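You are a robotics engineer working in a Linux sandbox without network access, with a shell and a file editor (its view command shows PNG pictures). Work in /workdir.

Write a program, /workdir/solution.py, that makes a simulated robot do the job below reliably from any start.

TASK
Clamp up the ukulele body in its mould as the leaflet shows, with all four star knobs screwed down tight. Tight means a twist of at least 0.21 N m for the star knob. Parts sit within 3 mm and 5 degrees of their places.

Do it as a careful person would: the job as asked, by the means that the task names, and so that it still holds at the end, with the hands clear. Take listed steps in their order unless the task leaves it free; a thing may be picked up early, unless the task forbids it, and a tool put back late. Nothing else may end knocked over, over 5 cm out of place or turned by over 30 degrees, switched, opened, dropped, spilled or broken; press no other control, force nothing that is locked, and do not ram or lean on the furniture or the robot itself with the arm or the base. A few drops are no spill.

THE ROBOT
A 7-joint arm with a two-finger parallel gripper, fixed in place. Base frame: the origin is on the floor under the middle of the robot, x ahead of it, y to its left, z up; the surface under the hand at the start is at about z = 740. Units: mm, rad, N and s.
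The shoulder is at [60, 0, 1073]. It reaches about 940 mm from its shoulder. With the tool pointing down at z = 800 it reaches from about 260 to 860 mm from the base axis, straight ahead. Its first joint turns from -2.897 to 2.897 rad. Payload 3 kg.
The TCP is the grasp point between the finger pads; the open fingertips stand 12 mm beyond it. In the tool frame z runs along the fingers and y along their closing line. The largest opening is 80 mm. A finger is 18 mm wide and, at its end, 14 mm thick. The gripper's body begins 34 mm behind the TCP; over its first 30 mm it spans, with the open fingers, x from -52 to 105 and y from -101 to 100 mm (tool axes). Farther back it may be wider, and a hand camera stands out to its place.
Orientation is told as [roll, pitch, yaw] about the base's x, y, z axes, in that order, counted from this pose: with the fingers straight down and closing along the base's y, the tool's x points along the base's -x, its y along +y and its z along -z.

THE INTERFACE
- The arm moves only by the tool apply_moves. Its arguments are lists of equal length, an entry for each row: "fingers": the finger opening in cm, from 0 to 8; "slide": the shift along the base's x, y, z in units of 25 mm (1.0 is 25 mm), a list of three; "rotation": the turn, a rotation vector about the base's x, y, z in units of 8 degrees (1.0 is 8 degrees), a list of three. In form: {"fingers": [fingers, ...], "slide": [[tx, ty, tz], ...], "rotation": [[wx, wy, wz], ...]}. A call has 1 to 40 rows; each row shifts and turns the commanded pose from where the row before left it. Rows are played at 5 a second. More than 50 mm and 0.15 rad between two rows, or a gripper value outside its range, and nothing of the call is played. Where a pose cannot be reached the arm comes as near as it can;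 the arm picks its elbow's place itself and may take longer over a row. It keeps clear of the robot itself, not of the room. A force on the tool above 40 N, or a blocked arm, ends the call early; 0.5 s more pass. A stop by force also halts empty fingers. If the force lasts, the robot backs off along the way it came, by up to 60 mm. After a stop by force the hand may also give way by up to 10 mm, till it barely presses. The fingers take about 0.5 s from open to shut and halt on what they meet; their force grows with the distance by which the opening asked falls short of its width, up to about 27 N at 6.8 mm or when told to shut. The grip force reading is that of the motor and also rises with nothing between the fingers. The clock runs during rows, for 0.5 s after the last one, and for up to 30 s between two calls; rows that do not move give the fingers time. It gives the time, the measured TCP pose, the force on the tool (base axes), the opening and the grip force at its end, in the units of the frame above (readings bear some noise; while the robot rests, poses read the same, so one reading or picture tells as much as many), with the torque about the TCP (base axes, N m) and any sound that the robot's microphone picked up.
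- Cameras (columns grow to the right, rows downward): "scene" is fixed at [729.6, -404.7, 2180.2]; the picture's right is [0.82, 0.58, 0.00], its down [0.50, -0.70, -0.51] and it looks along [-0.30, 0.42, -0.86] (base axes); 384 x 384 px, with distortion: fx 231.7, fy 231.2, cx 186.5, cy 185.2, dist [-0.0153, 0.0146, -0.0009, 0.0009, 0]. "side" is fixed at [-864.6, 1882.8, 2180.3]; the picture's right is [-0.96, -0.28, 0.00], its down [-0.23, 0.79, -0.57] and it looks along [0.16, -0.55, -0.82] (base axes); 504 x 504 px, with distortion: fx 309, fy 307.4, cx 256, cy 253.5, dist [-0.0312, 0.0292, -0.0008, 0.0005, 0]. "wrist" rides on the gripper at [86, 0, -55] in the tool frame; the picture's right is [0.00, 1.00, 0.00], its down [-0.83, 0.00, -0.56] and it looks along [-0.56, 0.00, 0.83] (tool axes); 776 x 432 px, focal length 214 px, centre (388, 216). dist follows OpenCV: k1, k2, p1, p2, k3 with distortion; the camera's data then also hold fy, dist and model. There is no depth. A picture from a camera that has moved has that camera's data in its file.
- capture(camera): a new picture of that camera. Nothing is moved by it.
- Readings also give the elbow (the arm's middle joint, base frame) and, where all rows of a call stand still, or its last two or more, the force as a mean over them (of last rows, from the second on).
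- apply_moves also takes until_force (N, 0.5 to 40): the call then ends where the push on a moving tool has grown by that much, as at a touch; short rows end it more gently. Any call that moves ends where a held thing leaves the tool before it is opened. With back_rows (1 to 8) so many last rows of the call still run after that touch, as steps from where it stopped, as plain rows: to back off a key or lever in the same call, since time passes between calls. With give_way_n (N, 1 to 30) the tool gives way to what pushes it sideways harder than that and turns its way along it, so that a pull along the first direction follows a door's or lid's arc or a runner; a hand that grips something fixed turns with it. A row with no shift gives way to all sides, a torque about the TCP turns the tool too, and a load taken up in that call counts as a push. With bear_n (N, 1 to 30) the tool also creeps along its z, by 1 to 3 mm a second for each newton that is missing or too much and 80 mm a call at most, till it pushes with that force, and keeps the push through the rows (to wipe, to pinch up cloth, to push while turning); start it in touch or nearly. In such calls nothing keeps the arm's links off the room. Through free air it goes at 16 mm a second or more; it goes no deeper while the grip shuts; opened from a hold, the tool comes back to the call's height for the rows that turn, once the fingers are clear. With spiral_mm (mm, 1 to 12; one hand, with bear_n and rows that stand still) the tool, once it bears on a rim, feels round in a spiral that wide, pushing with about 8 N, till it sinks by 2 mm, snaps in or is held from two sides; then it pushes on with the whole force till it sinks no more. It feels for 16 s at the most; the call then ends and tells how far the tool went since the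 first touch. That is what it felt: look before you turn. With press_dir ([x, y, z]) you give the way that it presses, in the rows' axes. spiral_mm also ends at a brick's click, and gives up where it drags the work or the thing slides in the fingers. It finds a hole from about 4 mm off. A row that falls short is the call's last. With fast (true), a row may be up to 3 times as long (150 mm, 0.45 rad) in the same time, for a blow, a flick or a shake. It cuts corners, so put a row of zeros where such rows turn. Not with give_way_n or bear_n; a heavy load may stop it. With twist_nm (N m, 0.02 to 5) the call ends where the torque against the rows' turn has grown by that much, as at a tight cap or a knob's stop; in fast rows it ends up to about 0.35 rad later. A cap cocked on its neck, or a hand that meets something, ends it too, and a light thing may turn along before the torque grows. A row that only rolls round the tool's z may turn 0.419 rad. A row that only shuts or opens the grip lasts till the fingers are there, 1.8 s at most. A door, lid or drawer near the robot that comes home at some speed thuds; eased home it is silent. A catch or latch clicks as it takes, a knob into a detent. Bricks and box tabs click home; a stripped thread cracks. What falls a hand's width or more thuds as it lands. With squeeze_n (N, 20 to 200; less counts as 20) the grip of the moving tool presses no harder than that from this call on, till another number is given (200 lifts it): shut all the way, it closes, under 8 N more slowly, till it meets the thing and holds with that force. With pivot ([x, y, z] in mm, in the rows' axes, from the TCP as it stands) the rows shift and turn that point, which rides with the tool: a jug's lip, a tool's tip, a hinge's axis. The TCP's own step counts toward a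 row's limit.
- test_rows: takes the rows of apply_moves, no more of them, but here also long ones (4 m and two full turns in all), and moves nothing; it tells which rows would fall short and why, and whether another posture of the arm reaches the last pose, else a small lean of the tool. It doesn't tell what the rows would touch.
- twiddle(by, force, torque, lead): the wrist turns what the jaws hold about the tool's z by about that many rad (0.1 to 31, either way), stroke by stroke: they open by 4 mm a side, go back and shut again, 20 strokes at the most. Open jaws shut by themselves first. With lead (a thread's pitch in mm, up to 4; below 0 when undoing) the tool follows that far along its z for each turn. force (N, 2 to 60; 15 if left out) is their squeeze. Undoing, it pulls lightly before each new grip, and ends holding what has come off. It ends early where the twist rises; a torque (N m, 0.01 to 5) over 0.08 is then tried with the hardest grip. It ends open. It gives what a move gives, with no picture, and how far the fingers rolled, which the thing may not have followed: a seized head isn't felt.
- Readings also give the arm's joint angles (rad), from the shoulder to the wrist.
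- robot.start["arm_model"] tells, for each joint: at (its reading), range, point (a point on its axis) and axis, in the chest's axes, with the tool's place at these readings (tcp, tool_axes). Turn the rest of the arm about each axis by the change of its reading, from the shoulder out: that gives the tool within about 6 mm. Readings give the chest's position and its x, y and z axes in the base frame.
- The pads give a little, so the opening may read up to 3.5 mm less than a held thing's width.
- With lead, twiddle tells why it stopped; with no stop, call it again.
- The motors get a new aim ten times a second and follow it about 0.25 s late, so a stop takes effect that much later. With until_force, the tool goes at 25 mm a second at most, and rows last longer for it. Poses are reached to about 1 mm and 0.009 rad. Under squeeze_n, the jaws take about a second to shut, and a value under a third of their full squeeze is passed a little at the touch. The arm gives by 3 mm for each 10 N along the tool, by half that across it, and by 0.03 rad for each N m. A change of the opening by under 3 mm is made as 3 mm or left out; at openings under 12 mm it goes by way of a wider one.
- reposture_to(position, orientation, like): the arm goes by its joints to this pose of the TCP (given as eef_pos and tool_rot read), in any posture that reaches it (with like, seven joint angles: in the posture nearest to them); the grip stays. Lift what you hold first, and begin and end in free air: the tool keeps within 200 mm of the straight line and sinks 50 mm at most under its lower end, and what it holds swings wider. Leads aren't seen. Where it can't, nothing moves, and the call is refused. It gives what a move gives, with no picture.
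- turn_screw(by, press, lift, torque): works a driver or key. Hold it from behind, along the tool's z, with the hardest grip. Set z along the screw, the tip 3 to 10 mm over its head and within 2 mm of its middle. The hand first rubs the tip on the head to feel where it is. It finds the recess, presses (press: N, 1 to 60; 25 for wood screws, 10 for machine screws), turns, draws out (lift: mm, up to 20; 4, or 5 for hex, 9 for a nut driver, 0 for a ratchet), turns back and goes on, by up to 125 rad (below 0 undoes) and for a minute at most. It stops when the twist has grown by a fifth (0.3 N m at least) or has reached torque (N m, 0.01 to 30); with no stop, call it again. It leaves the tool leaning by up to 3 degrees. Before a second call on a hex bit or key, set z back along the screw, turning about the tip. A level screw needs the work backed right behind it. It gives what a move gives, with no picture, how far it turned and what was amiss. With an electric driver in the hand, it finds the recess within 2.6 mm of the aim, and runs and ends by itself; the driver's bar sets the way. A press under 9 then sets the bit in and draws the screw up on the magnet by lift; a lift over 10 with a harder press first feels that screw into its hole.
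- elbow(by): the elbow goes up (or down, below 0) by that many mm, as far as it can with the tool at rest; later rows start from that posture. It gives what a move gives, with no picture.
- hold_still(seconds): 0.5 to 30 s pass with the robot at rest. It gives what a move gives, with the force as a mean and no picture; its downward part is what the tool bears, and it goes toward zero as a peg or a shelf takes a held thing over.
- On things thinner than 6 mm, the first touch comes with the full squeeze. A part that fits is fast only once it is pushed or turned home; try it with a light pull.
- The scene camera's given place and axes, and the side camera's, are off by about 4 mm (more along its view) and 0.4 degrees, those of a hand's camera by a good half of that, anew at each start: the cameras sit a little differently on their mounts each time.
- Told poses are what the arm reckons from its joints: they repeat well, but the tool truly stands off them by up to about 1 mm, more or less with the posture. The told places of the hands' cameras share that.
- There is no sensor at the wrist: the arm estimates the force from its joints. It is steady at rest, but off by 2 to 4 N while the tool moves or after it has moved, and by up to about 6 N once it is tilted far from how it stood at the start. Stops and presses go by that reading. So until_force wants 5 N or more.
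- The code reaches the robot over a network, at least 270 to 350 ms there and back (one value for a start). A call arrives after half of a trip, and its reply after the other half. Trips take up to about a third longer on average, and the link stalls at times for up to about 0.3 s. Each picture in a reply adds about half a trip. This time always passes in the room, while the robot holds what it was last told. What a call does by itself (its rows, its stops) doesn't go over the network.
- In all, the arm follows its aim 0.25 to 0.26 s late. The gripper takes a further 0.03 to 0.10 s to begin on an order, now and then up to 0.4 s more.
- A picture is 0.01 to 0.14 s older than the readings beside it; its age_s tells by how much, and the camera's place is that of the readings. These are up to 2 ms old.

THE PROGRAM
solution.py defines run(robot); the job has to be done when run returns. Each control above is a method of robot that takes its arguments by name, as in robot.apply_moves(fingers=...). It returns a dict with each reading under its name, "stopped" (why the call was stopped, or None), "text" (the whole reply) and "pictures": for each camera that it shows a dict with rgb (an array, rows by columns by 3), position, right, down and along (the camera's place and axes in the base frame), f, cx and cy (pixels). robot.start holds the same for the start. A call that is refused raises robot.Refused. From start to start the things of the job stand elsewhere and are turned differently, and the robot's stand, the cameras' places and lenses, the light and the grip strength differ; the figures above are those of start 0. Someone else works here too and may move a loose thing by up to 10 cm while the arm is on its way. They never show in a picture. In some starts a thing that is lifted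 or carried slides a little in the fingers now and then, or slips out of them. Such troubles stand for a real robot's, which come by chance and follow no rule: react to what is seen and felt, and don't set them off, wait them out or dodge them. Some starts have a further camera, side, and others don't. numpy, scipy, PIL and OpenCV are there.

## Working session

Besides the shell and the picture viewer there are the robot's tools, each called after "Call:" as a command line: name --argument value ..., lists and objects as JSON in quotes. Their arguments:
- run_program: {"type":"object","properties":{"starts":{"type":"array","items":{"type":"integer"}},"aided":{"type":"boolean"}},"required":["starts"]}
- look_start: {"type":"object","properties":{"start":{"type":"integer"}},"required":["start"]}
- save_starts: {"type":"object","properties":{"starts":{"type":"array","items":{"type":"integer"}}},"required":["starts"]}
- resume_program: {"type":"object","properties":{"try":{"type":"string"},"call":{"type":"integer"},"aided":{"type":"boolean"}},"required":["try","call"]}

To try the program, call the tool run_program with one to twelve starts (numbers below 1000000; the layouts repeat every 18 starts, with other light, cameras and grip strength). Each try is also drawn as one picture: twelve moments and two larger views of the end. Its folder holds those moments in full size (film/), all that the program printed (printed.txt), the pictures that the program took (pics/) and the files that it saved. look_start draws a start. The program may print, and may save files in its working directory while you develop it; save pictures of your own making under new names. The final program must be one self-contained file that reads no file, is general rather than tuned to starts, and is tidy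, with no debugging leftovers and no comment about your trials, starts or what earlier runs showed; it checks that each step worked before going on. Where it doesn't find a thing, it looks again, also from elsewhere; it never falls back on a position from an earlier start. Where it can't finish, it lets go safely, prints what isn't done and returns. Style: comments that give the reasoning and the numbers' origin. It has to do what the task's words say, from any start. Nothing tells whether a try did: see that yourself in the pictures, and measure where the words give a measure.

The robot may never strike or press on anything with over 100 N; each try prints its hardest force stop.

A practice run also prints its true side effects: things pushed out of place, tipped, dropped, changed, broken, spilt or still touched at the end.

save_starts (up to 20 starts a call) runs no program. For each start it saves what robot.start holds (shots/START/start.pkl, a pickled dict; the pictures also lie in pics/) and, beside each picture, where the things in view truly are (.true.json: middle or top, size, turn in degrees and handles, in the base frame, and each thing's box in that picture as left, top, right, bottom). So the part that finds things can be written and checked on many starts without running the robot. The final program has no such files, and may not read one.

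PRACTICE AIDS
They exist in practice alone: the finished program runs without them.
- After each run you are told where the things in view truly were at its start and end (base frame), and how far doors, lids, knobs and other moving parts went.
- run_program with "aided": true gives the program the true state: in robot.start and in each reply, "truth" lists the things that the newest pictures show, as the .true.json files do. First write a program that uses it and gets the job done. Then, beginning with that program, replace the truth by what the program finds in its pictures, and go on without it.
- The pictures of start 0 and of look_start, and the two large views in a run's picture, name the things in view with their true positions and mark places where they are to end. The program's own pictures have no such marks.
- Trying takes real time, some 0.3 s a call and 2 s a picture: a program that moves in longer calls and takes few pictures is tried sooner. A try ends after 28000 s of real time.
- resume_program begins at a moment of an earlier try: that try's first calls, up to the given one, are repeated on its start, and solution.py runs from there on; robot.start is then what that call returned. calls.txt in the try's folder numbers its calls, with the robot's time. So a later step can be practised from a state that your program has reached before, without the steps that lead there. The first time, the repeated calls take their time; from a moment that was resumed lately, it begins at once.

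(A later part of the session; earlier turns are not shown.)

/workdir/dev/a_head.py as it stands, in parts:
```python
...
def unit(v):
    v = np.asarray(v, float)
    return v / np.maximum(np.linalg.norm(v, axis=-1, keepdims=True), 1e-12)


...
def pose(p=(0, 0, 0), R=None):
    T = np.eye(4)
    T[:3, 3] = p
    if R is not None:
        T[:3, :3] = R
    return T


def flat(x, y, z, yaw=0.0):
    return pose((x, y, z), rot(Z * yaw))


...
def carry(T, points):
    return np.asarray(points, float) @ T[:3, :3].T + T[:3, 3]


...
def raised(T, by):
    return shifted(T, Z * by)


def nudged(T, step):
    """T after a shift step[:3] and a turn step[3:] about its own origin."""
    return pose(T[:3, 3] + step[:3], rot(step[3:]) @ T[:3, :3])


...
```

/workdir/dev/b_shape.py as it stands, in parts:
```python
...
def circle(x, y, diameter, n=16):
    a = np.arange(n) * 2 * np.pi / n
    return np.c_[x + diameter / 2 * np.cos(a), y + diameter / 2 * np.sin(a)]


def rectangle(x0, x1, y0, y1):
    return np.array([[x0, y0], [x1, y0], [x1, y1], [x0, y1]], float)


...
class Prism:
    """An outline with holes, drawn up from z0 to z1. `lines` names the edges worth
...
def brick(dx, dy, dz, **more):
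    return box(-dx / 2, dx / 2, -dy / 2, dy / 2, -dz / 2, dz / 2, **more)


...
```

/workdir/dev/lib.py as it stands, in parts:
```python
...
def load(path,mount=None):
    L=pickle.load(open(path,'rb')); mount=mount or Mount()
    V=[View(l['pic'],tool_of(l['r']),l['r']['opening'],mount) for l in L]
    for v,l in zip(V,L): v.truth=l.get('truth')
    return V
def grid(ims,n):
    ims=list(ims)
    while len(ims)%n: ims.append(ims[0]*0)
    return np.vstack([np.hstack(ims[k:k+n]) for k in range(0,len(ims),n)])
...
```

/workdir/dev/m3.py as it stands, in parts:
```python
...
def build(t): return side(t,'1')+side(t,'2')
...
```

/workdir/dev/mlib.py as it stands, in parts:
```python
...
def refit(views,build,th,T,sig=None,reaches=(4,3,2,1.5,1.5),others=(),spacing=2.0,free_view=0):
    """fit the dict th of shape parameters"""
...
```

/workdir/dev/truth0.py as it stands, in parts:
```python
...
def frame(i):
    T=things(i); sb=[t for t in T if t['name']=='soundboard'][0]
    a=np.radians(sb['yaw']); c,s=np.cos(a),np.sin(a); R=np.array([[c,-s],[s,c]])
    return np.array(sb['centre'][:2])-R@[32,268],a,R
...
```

View /workdir/v/a.png

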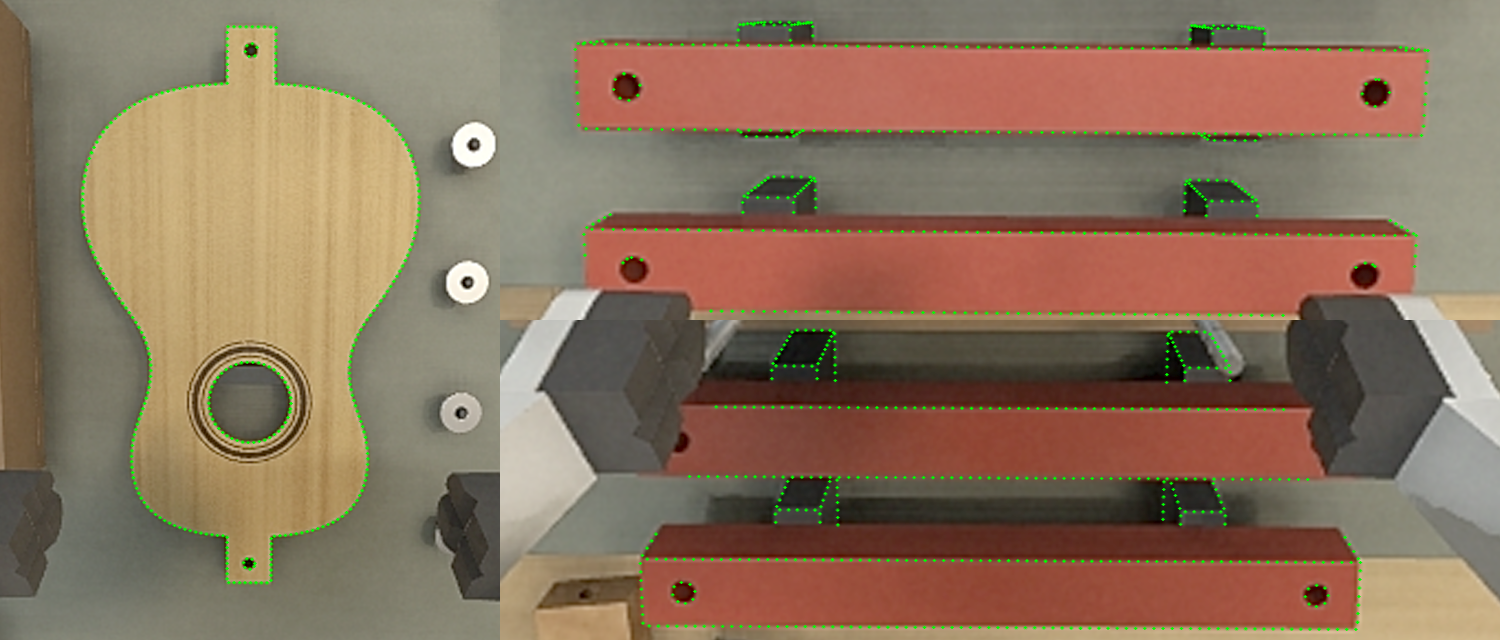

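```bash
cd /workdir
cat > dev/e_arm.py <<'EOF'
class Chain:
    """The arm's joints, from robot.start["arm_model"]."""

    def __init__(self, start):
        model = start["arm_model"]
        chest = pose(start["chest position"], np.array(start["chest axes"]).T)
        self.rest, self.range = np.array(model["at"]), np.array(model["range"])
        self.point = carry(chest, model["point"])
        self.axis = unit(model["axis"]) @ chest[:3, :3].T
        u, _, vt = np.linalg.svd(np.array(model["tool_axes"]).T)
        self.tool = chest @ pose(model["tcp"], u @ vt)
        self.cross = np.array([np.cross(np.eye(3), a) for a in self.axis])
        self.cross2 = self.cross @ self.cross
        self.shoulder = self.point[0]

    def forward(self, q):
        """The tool's pose, and each joint's point and axis."""
        turn = (q - self.rest)[:, None, None]
        steps = np.eye(3) + np.sin(turn) * self.cross + (1 - np.cos(turn)) * self.cross2
        R, p = np.eye(3), np.zeros(3)
        points, axes = np.empty((7, 3)), np.empty((7, 3))
        for k in range(7):
            points[k], axes[k] = R @ self.point[k] + p, R @ self.axis[k]
            R = R @ steps[k]
            p = points[k] - R @ self.point[k]
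        return pose(p, R) @ self.tool, points, axes
EOF
cat > dev/build.sh <<'EOF'
#!/bin/bash
cd /workdir; cat dev/[a-w]_*.py "$@" > solution.py; python3 -m py_compile solution.py
EOF
chmod +x dev/build.sh
cat > dev/x1.py <<'EOF'
import pickle
def tool_of(r): return pose(r['eef_pos'],Rotation.from_euler('xyz',r['tool_rot']).as_matrix()@DOWN)
def run(robot):
    np.set_printoptions(precision=2,suppress=True)
    rng=np.random.default_rng(0); aim=tool_of(robot.start); log=[]
    def play(Ts,**kw):
        nonlocal aim
        S=[]
        for T in Ts: S.append(gap(aim,T)); aim=T
        S=np.array(S)
        r=robot.apply_moves(fingers=[4]*len(S),slide=(S[:,:3]/25).tolist(),rotation=(S[:,3:]/deg(8)).tolist(),**kw)
        return r
    def line(A,B,step=40):
        g=gap(A,B); n=int(max(1,np.ceil(np.linalg.norm(g[:3])/step),np.ceil(np.linalg.norm(g[3:])/.14)))
        return [nudged(A,g*k/n) for k in range(1,n+1)]
    for k in range(12):
        T=pose([rng.uniform(350,600),rng.uniform(-200,200),900],rot(Z*rng.uniform(-1,1.5))@DOWN)
        r=play(line(aim,T)); log.append(('long',aim,r))
        for mode,h,n,kw in (('3',3,1,{}),('6',6,1,{}),('12',12,1,{}),('8/2',8,2,{}),('uf',10,2,dict(until_force=10)),('slow',6,6,{})):
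            T=nudged(T,np.r_[rng.normal(0,.4,3),rng.normal(0,.003,3)])
            r=play([raised(T,h),raised(T,h)]+[raised(T,h*(1-(j+1)/n)) for j in range(n)],**kw); log.append((mode,aim,r))
    pickle.dump(log,open('log.pkl','wb'))
    pickle.dump({k:v for k,v in robot.start.items() if k!='pictures'},open('start.pkl','wb'))
EOF
dev/build.sh dev/x1.py
```

```text
(no output)
```

Call:
run_program --starts '[0]'

```text
start 0: the program ran to its end; ended at 145 s after 84 calls; force stops 0; side effects: none; picture: runs/008_start0/film.png
truly, at the start (base frame, mm): bent side middle [427.0, -322.0, 778.0], turned 180.0 degrees; bent side middle [427.0, -208.0, 778.0], turned 180.0 degrees; neck block middle [712.0, -249.0, 751.0], turned -167.0 degrees; tail block middle [705.0, -140.0, 747.0], turned -85.0 degrees; waist spreader middle [692.0, -382.0, 749.0], turned -101.0 degrees; medium brace middle [575.0, -408.0, 766.0], turned -90.0 degrees; short brace middle [575.0, -325.0, 766.0], turned 0.0 degrees; long brace middle [395.0, -408.0, 766.0], turned -90.0 degrees; soundboard middle [460.0, 288.0, 768.0], turned 0.0 degrees; clamp bar middle [585.0, 20.0, 787.0], turned 0.0 degrees; clamp bar middle [637.0, 20.0, 787.0], turned 0.0 degrees; thick washer middle [510.0, 402.0, 764.0], turned -90.0 degrees; thick washer middle [580.0, 402.0, 764.0], turned -90.0 degrees; body mould middle [428.0, 20.0, 800.0], turned -90.0 degrees; mould workboard middle [475.0, 20.0, 759.0], turned -90.0 degrees
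truly, at the end (base frame, mm): bent side middle [427.0, -322.0, 778.0], turned 180.0 degrees; bent side middle [427.0, -208.0, 778.0], turned 180.0 degrees; neck block middle [712.0, -249.0, 751.0], turned -167.0 degrees; tail block middle [705.0, -140.0, 747.0], turned -85.0 degrees; waist spreader middle [692.0, -382.0, 749.0], turned -101.0 degrees; medium brace middle [575.0, -408.0, 766.0], turned -90.0 degrees; short brace middle [575.0, -325.0, 766.0], turned 0.0 degrees; long brace middle [395.0, -408.0, 766.0], turned -90.0 degrees; soundboard middle [460.0, 288.0, 768.0], turned 0.0 degrees; clamp bar middle [585.0, 20.0, 787.0], turned 0.0 degrees; clamp bar middle [637.0, 20.0, 787.0], turned 0.0 degrees; mould workboard middle [475.0, 20.0, 759.0], turned -90.0 degrees; body mould middle [428.0, 20.0, 800.0], turned -90.0 degrees; mould leaflet middle [835.0, 94.0, 873.0], turned -100.0 degrees
```

```bash
cd /workdir; python3 -c "
exec(open('dev/lib.py').read())
d=sorted(glob.glob('runs/*'))[-1]
L=pickle.load(open(d+'/log.pkl','rb')); s=pickle.load(open(d+'/start.pkl','rb')); ch=Chain(s)
for m in ('long','3','6','12','8/2','uf','slow'):
    E=np.array([gap(a,tool_of(r)) for mm,a,r in L if mm==m])*[1,1,1,1e3,1e3,1e3]
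    print(m,E.mean(0),E.std(0))
E=np.array([gap(ch.forward(np.array(r['joint angles']))[0],tool_of(r)) for mm,a,r in L])*[1,1,1,1e3,1e3,1e3]; print('fk',E.mean(0),E.std(0))
for mm,a,r in L[:21]: print(mm,gap(a,tool_of(r))*[1,1,1,1e3,1e3,1e3],r['joint angles'][:3],r['force'])
"
```

```text
long [-0.47  0.03 -0.67 -1.66 -1.11 -0.45] [0.54 0.6  0.3  3.77 2.64 3.24]
3 [-0.33 -0.07 -0.29 -3.35  0.54 -0.4 ] [0.51 0.57 0.34 2.35 1.72 2.02]
6 [-0.22 -0.06 -0.46 -1.52  0.35  0.24] [0.49 0.54 0.33 2.19 2.4  3.22]
12 [-0.36 -0.26 -0.43 -1.98  0.02  0.74] [0.44 0.47 0.29 2.55 2.69 2.62]
8/2 [-0.41 -0.13 -0.47 -0.68  0.48 -0.15] [0.5  0.51 0.29 2.57 1.93 3.  ]
uf [-0.36 -0.26 -0.31 -1.16 -0.59 -0.88] [0.47 0.46 0.23 1.95 1.99 2.24]
slow [-0.3  -0.29 -0.51 -1.07  0.84 -1.33] [0.36 0.5  0.36 2.28 1.34 2.41]
fk [ 0.12 -0.09  0.08  0.05  0.03 -0.05] [0.33 0.35 0.36 0.74 1.02 1.25]
long [ 0.56  0.19 -0.2   0.33  2.81 -6.43] [0.058, 0.04, -0.257] [-0.9, 0.2, 1.5]
3 [ 0.32 -0.    0.36 -2.35 -1.59  0.68] [0.056, 0.038, -0.258] [-0.5, 0.2, 0.7]
6 [ 0.22  0.85  0.14 -0.04  1.75 -3.58] [0.058, 0.037, -0.257] [-0.7, 0.7, 1.1]
12 [ 0.32  0.37  0.07  0.29 -0.14 -3.19] [0.056, 0.038, -0.257] [0.0, 2.0, 2.4]
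8/2 [ 0.07  0.13  0.12 -2.42 -0.42 -0.96] [0.054, 0.038, -0.257] [-0.5, -0.3, 2.5]
uf [ 0.04  0.52 -0.06 -0.96 -1.03 -0.48] [0.054, 0.038, -0.255] [-0.1, 0.6, 1.0]
slow [-0.08  0.43  0.09  1.   -0.64 -2.84] [0.054, 0.037, -0.255] [0.1, 1.2, 2.0]
long [-0.45  0.49 -0.8  -0.39 -1.96 -0.67] [0.199, -0.168, -0.131] [0.0, 0.7, -0.3]
3 [ 0.11  0.48 -0.11 -0.63 -2.03  0.45] [0.201, -0.164, -0.131] [-1.4, 0.3, 2.3]
6 [ 0.39  0.75 -0.75 -1.36  1.86  0.5 ] [0.199, -0.159, -0.127] [-1.6, 0.4, 1.9]
12 [-0.19 -0.01 -0.12  2.5  -0.8   2.47] [0.199, -0.166, -0.129] [-0.8, -0.6, 1.0]
8/2 [-0.02  0.46 -0.72  3.98 -1.79  3.25] [0.197, -0.166, -0.129] [-2.5, -0.1, 2.0]
uf [ 0.15  0.13 -0.37 -1.19  0.31  1.2 ] [0.192, -0.166, -0.12] [-1.1, 0.6, 1.1]
slow [-0.25  0.38 -0.6   2.77  2.29 -1.6 ] [0.192, -0.168, -0.119] [-1.4, 1.0, 1.9]
long [ 0.17  0.13 -0.5   2.53 -1.26  1.72] [0.175, 0.089, -0.175] [-1.1, 0.5, 0.5]
3 [ 0.42  0.48  0.14 -1.55  1.58 -4.02] [0.178, 0.091, -0.176] [-1.7, 0.4, -0.4]
6 [ 0.2  -0.12 -0.34 -0.7  -3.15 -2.71] [0.176, 0.091, -0.176] [-1.9, 1.4, 3.4]
12 [ 0.2   0.28 -0.25 -1.18 -1.39  1.31] [0.175, 0.089, -0.175] [1.1, -0.5, 1.1]
8/2 [ 0.16  0.48 -0.55 -0.69  1.83 -1.31] [0.175, 0.087, -0.173] [-1.3, -0.2, 1.9]
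uf [ 0.17  0.17  0.   -0.27 -2.49  0.47] [0.175, 0.082, -0.175] [-0.4, 0.8, 0.7]
slow [ 0.03  0.2  -0.48 -2.34 -0.21 -3.8 ] [0.175, 0.084, -0.173] [0.2, -0.8, 3.5]
```

```bash
cd /workdir
cat > dev/c_parts.py <<'EOF'
# ----------------------------------------------------------------------------
# The kit, as measured from pictures. The mould's frame has its origin under the
# mould's middle at floor level, y towards TAIL and x towards the clamp bars.
# A part's own origin is its middle; sides and soundboard share the cavity's x, y.
# ----------------------------------------------------------------------------
BENCH, BOARD, FLOOR, RIM = 740.0, 752.7, 762.4, 798.2      # tops of bench, workboard, cavity floor, mould
PIN_TOP, RIM_PIN_TOP, STUD_TOP = 776.4, 823.0, 846.0
SIDE_TOP = FLOOR + 50
STUDS = [(x, y) for y in (56.0, -74.0) for x in (103.0, -103.0)]
NECK_PIN, TAIL_PIN, WAIST_PINS, RIM_PINS = -100.1, 104.1, -26.4, 134.0
# Half of the cavity's outline, from neck to tail.
CAVITY_POINTS = [(0, -117.2), (19.9, -116.4), (39.6, -111.5), (52.9, -102.9), (60.3, -89.9), (62.2, -77),
                 (60.3, -61.2), (54.4, -44.3), (51.1, -25), (54.7, -8.3), (64.7, 8), (76.3, 26.8), (83.2, 44.6),
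                 (84.7, 60), (81.9, 78), (72.3, 95.4), (57.3, 107.3), (39.8, 113.6), (20, 116.6), (0, 117.2)]
POCKETS = [(50.6, -80.0), (43.2, -8.0), (73.3, 55.0)]      # inner end (x) and middle (y) of each


def body_outline(outwards=0.0, n=48):
    """The cavity's outline moved outwards; points 0 to n are its +x half."""
    half = np.array(CAVITY_POINTS, float)
    loop = np.vstack([half, half[-2::-1] * [-1, 1]])
    t = np.r_[0, np.cumsum(np.linalg.norm(np.diff(loop, axis=0), axis=1))]
    spline, s = CubicSpline(t, loop, bc_type="periodic"), np.linspace(0, t[-1], 2 * n, endpoint=False)
    return spline(s) + outwards * unit(spline(s, 1))[:, ::-1] * [1, -1]


def mould_shape():
    cavity = body_outline()
    shape = [Prism(rectangle(-118, 118, -152, 152), BOARD, RIM, holes=[cavity], lines="t"),
             Prism(cavity, BOARD, FLOOR, lines="")]
    shape += [Prism(circle(x, y, 6, 8), RIM, STUD_TOP, lines="u") for x, y in STUDS]
    shape += [Prism(circle(0, y, 6, 8), RIM, RIM_PIN_TOP, lines="") for y in (-RIM_PINS, RIM_PINS)]
    pins = [(0, NECK_PIN), (0, TAIL_PIN), (25, WAIST_PINS), (-25, WAIST_PINS)]
    return shape + [Prism(circle(x, y, 4, 8), FLOOR, PIN_TOP, lines="") for x, y in pins]


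def side_shape(hand):
    """A bent side for the +x (hand 1) or -x (hand -1) half: 2.4 thick, 0.5 inside the cavity."""
    outer, inner = body_outline(-0.5)[:49], body_outline(-2.9)[:49]
    outer[[0, -1], 0] = inner[[0, -1], 0] = 0.5
    shape = [Prism(np.vstack([outer, inner[::-1]]) * [hand, 1], -25, 25)]
    for x, y in POCKETS:
        for y0, y1, top in ((y - 7.5, y - 4, 23.9), (y + 4, y + 7.5, 23.9), (y - 4, y + 4, 14.4)):
            wall = np.interp([y0, y1], inner[:, 1], inner[:, 0]) + 0.5
            outline = np.array([[x, y0], [wall[0], y0], [wall[1], y1], [x, y1]])
            shape.append(Prism(outline * [hand, 1], 8.2, top, lines="t" if top > 20 else ""))
    return shape


def soundboard_shape():
    half = body_outline(1.2)[:49]
    half = half[half[:, 0] > 15]
    half = np.vstack([[12, -145], [12, -118.1], half, [12, 118.1], [12, 145]])
    holes = [circle(0, -44, 44, 28), circle(0, RIM_PINS, 6.6, 12), circle(0, -RIM_PINS, 6.6, 12)]
    return [Prism(np.vstack([half, half[::-1] * [-1, 1]]), -1.25, 1.25, holes=holes, lines="t")]


MOULD = mould_shape()
WORKBOARD = [box(-138, 232, -460, 460, BENCH, BOARD, lines="t")]
SOUNDBOARD = soundboard_shape()
BAR = [brick(234, 24, 16, holes=[circle(-103, 0, 7.8, 12), circle(103, 0, 7.8, 12)])]
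WASHER = [Prism(circle(0, 0, 22, 24), -1.5, 1.5, holes=[circle(0, 0, 6.6, 12)])]

# The hand, in the tool's frame. Its shadow is drawn a little large, to mask it in pictures.
HAND_SHADOW_FRAME = pose(R=np.c_[Y, Z, X])


def hand_shadow(opening):
    finger = np.array([[-1, 13], [15.5, 13], [16, -6], [30, -26], [32, -60], [4, -60], [4, -28], [8, -22],
                       [6, -10], [-1, -10]]) + [opening / 2, 0]
    return [Prism(finger, -10.5, 10.5), Prism(finger * [-1, 1], -10.5, 10.5), box(-104, 104, -100, -34, -22, 22)]


EOF
cat > dev/x2.py <<'EOF'
import pickle
def tool_of(r): return pose(r['eef_pos'],Rotation.from_euler('xyz',r['tool_rot']).as_matrix()@DOWN)
CAM=np.array([85.4,0,-55.4])
def run(robot):
    aim=tool_of(robot.start); log=[]; last=robot.start
    sb=[t for t in robot.start['truth'] if t['name']=='soundboard']
    if sb: a=deg(sb[0]['yaw']); M=flat(*sb[0]['centre'][:2],0,a)@flat(-32,-268,0)
    log.append(dict(r={k:v for k,v in last.items() if k!='pictures'},pic=last['pictures']['wrist'],truth=last['truth']))
    ch=Chain(robot.start)
    def go(B):
        nonlocal aim,last
        aim=tool_of(last)
        g=gap(aim,B); n=int(max(1,np.ceil(np.linalg.norm(g[:3])/40),np.ceil(np.linalg.norm(g[3:])/.14)))
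        last=robot.apply_moves(fingers=[8]*n,slide=[list(g[:3]/n/25)]*n,rotation=[list(g[3:]/n/deg(8))]*n)
    def view(c,yaw=0,pitch=0.4):
        R=M[:3,:3]@rot(Z*yaw)@rot(Y*pitch)@DOWN
        B=pose(carry(M,c)-R@CAM,R); go(B)
        q=robot.capture(camera='wrist')
        log.append(dict(r={k:v for k,v in last.items() if k!='pictures'},pic=q['pictures']['wrist'],truth=q.get('truth'),M=M))
    view([-40,0,1130],0,0.3); view([-40,0,1000],0,0.3); view([0,-100,1000],1.4,0.3); view([0,100,1000],-0.9,0.3)
    view([20,150,1000],0,0); view([20,-150,1000],0,0)
    view([0,-280,1020],0,0.3); view([70,-280,960],0,0.1); view([70,-400,960],0,0.1);view([70,-180,930],-.3,0.0)
    view([0,0,1050],0,0.3)
    view([-60,330,1020],0.8,0.3); view([60,330,1000],1.2,0.2); view([-60,400,960],1.2,0.3)
    pickle.dump(log,open('scan.pkl','wb'))
EOF
dev/build.sh dev/x2.py
```

```text
(no output)
```

Call:
run_program --starts '[7,13,4]' --aided true

```text
start 7: the program ran to its end; ended at 38 s after 28 calls; force stops 0; side effects: none; picture: runs/009_start7/film.png
truly, at the start (base frame, mm): bent side middle [565.0, 109.0, 778.0], turned -135.0 degrees; bent side middle [484.0, 190.0, 778.0], turned -135.0 degrees; neck block middle [723.0, 336.0, 751.0], turned -116.0 degrees; tail block middle [763.0, 308.0, 747.0], turned -125.0 degrees; waist spreader middle [704.0, 244.0, 765.0], turned 45.0 degrees; long brace middle [603.0, 26.0, 766.0], turned -45.0 degrees; soundboard middle [157.0, 564.0, 768.0], turned 45.0 degrees; clamp bar middle [435.0, 463.0, 787.0], turned 45.0 degrees; clamp bar middle [472.0, 500.0, 787.0], turned 45.0 degrees; thick washer middle [161.0, 730.0, 764.0], turned -45.0 degrees; star knob middle [-43.0, 609.0, 762.0], turned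 -10.0 degrees; star knob middle [2.0, 641.0, 762.0], turned -45.0 degrees; star knob middle [23.0, 693.0, 762.0], turned -62.0 degrees; star knob middle [136.0, 782.0, 762.0], turned 20.0 degrees; body mould middle [324.0, 352.0, 800.0], turned -45.0 degrees; mould workboard middle [357.0, 385.0, 759.0], turned -45.0 degrees
truly, at the end (base frame, mm): bent side middle [565.0, 109.0, 778.0], turned -135.0 degrees; bent side middle [484.0, 190.0, 778.0], turned -135.0 degrees; neck block middle [723.0, 336.0, 751.0], turned -116.0 degrees; waist spreader middle [704.0, 244.0, 765.0], turned 45.0 degrees; soundboard middle [157.0, 564.0, 768.0], turned 45.0 degrees; clamp bar middle [435.0, 463.0, 787.0], turned 45.0 degrees; clamp bar middle [472.0, 500.0, 787.0], turned 45.0 degrees; thick washer middle [13.0, 581.0, 764.0], turned -45.0 degrees; thick washer middle [62.0, 631.0, 764.0], turned -45.0 degrees; thick washer middle [112.0, 680.0, 764.0], turned -45.0 degrees; thick washer middle [161.0, 730.0, 764.0], turned -45.0 degrees; star knob middle [-43.0, 609.0, 762.0], turned -10.0 degrees; star knob middle [2.0, 641.0, 762.0], turned -45.0 degrees; star knob middle [23.0, 693.0, 762.0], turned -62.0 degrees; star knob middle [136.0, 782.0, 762.0], turned 20.0 degrees; yellow plug middle [-154.0, 784.0, 747.0], turned 164.0 degrees

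start 13: the program ran to its end; ended at 39 s after 28 calls; force stops 0; side effects: none; picture: runs/009_start13/film.png
truly, at the start (base frame, mm): bent side middle [627.0, -322.0, 778.0], turned 180.0 degrees; bent side middle [627.0, -208.0, 778.0], turned 180.0 degrees; neck block middle [785.0, -226.0, 778.0], turned -68.0 degrees; tail block middle [850.0, -128.0, 778.0], turned 120.0 degrees; waist spreader middle [894.0, -300.0, 749.0], turned -99.0 degrees; medium brace middle [775.0, -408.0, 766.0], turned -90.0 degrees; short brace middle [775.0, -325.0, 766.0], turned 0.0 degrees; long brace middle [595.0, -408.0, 766.0], turned -90.0 degrees; soundboard middle [660.0, 288.0, 768.0], turned 0.0 degrees; clamp bar middle [785.0, 20.0, 787.0], turned 0.0 degrees; clamp bar middle [837.0, 20.0, 787.0], turned 0.0 degrees; thick washer middle [570.0, 402.0, 764.0], turned -90.0 degrees; thick washer middle [640.0, 402.0, 764.0], turned -90.0 degrees; thick washer middle [710.0, 402.0, 764.0], turned -90.0 degrees; star knob middle [489.0, 501.0, 749.0], turned -85.0 degrees; star knob middle [474.0, 478.0, 755.0], turned -112.0 degrees
truly, at the end (base frame, mm): bent side middle [627.0, -322.0, 778.0], turned 180.0 degrees; bent side middle [627.0, -208.0, 778.0], turned 180.0 degrees; neck block middle [785.0, -226.0, 778.0], turned -68.0 degrees; tail block middle [850.0, -128.0, 778.0], turned 120.0 degrees; waist spreader middle [894.0, -300.0, 749.0], turned -99.0 degrees; medium brace middle [775.0, -408.0, 766.0], turned -90.0 degrees; short brace middle [775.0, -325.0, 766.0], turned 0.0 degrees; long brace middle [595.0, -408.0, 766.0], turned -90.0 degrees; soundboard middle [660.0, 288.0, 768.0], turned 0.0 degrees;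 clamp bar middle [785.0, 20.0, 787.0], turned 0.0 degrees; clamp bar middle [837.0, 20.0, 787.0], turned 0.0 degrees; thick washer middle [570.0, 402.0, 764.0], turned -90.0 degrees; thick washer middle [640.0, 402.0, 764.0], turned -90.0 degrees; thick washer middle [710.0, 402.0, 764.0], turned -90.0 degrees; thick washer middle [780.0, 402.0, 764.0], turned -90.0 degrees; star knob middle [489.0, 501.0, 749.0], turned -85.0 degrees

start 4: the program ran to its end; ended at 38 s after 28 calls; force stops 0; side effects: none; picture: runs/009_start4/film.png
truly, at the start (base frame, mm): bent side middle [577.0, -322.0, 778.0], turned -180.0 degrees; bent side middle [577.0, -208.0, 778.0], turned -180.0 degrees; neck block middle [839.0, -258.0, 765.0], turned -161.0 degrees; tail block middle [831.0, -329.0, 765.0], turned 160.0 degrees; waist spreader middle [776.0, -295.0, 765.0], turned 11.0 degrees; medium brace middle [725.0, -408.0, 766.0], turned -90.0 degrees; long brace middle [545.0, -408.0, 766.0], turned -90.0 degrees; soundboard middle [610.0, 288.0, 768.0], turned 0.0 degrees; clamp bar middle [735.0, 20.0, 787.0], turned 0.0 degrees; clamp bar middle [787.0, 20.0, 787.0], turned 0.0 degrees; thick washer middle [520.0, 402.0, 764.0], turned -90.0 degrees; thick washer middle [590.0, 402.0, 764.0], turned -90.0 degrees; thick washer middle [660.0, 402.0, 764.0], turned -90.0 degrees; thick washer middle [730.0, 402.0, 764.0], turned -90.0 degrees; star knob middle [506.0, 450.0, 762.0], turned -84.0 degrees; star knob middle [829.0, 442.0, 752.0], turned -128.0 degrees
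truly, at the end (base frame, mm): bent side middle [577.0, -322.0, 778.0], turned -180.0 degrees; bent side middle [577.0, -208.0, 778.0], turned -180.0 degrees; neck block middle [839.0, -258.0, 765.0], turned -161.0 degrees; tail block middle [831.0, -329.0, 765.0], turned 160.0 degrees; waist spreader middle [776.0, -295.0, 765.0], turned 11.0 degrees; long brace middle [545.0, -408.0, 766.0], turned -90.0 degrees; soundboard middle [610.0, 288.0, 768.0], turned 0.0 degrees; clamp bar middle [735.0, 20.0, 787.0], turned 0.0 degrees; clamp bar middle [787.0, 20.0, 787.0], turned 0.0 degrees; thick washer middle [520.0, 402.0, 764.0], turned -90.0 degrees; thick washer middle [590.0, 402.0, 764.0], turned -90.0 degrees; thick washer middle [660.0, 402.0, 764.0], turned -90.0 degrees; thick washer middle [730.0, 402.0, 764.0], turned -90.0 degrees; star knob middle [506.0, 450.0, 762.0], turned -84.0 degrees; star knob middle [829.0, 442.0, 752.0], turned -128.0 degrees; star knob middle [454.0, 423.0, 762.0], turned -31.0 degrees
```

```bash
ls /workdir/runs
```

```text
002_start0
003_start0
004_start0
005_start0
006_start0
008_start0
009_start13
009_start4
009_start7
```

```bash
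cd /workdir; python3 -c "
exec(open('dev/lib.py').read())
V=load('runs/009_start7/scan.pkl'); W=load('runs/009_start13/scan.pkl')
cv2.imwrite('v/a.png',grid([v.rgb[:,:,::-1] for v in (V[1],V[6],V[3],V[8],W[8],W[14])],2))
for v in V+W:
  for t in v.truth:
    if 'leaf' in t['name']: print(t)
" | sort -u
```

```text
{'name': 'mould leaflet', 'centre': [580.0, 586.0, 873.0], 'size': [420.0, 193.0, 265.0], 'yaw': -45.0, 'tilt': 0, 'foot_top_z': [740.0, 1005.0]}
```

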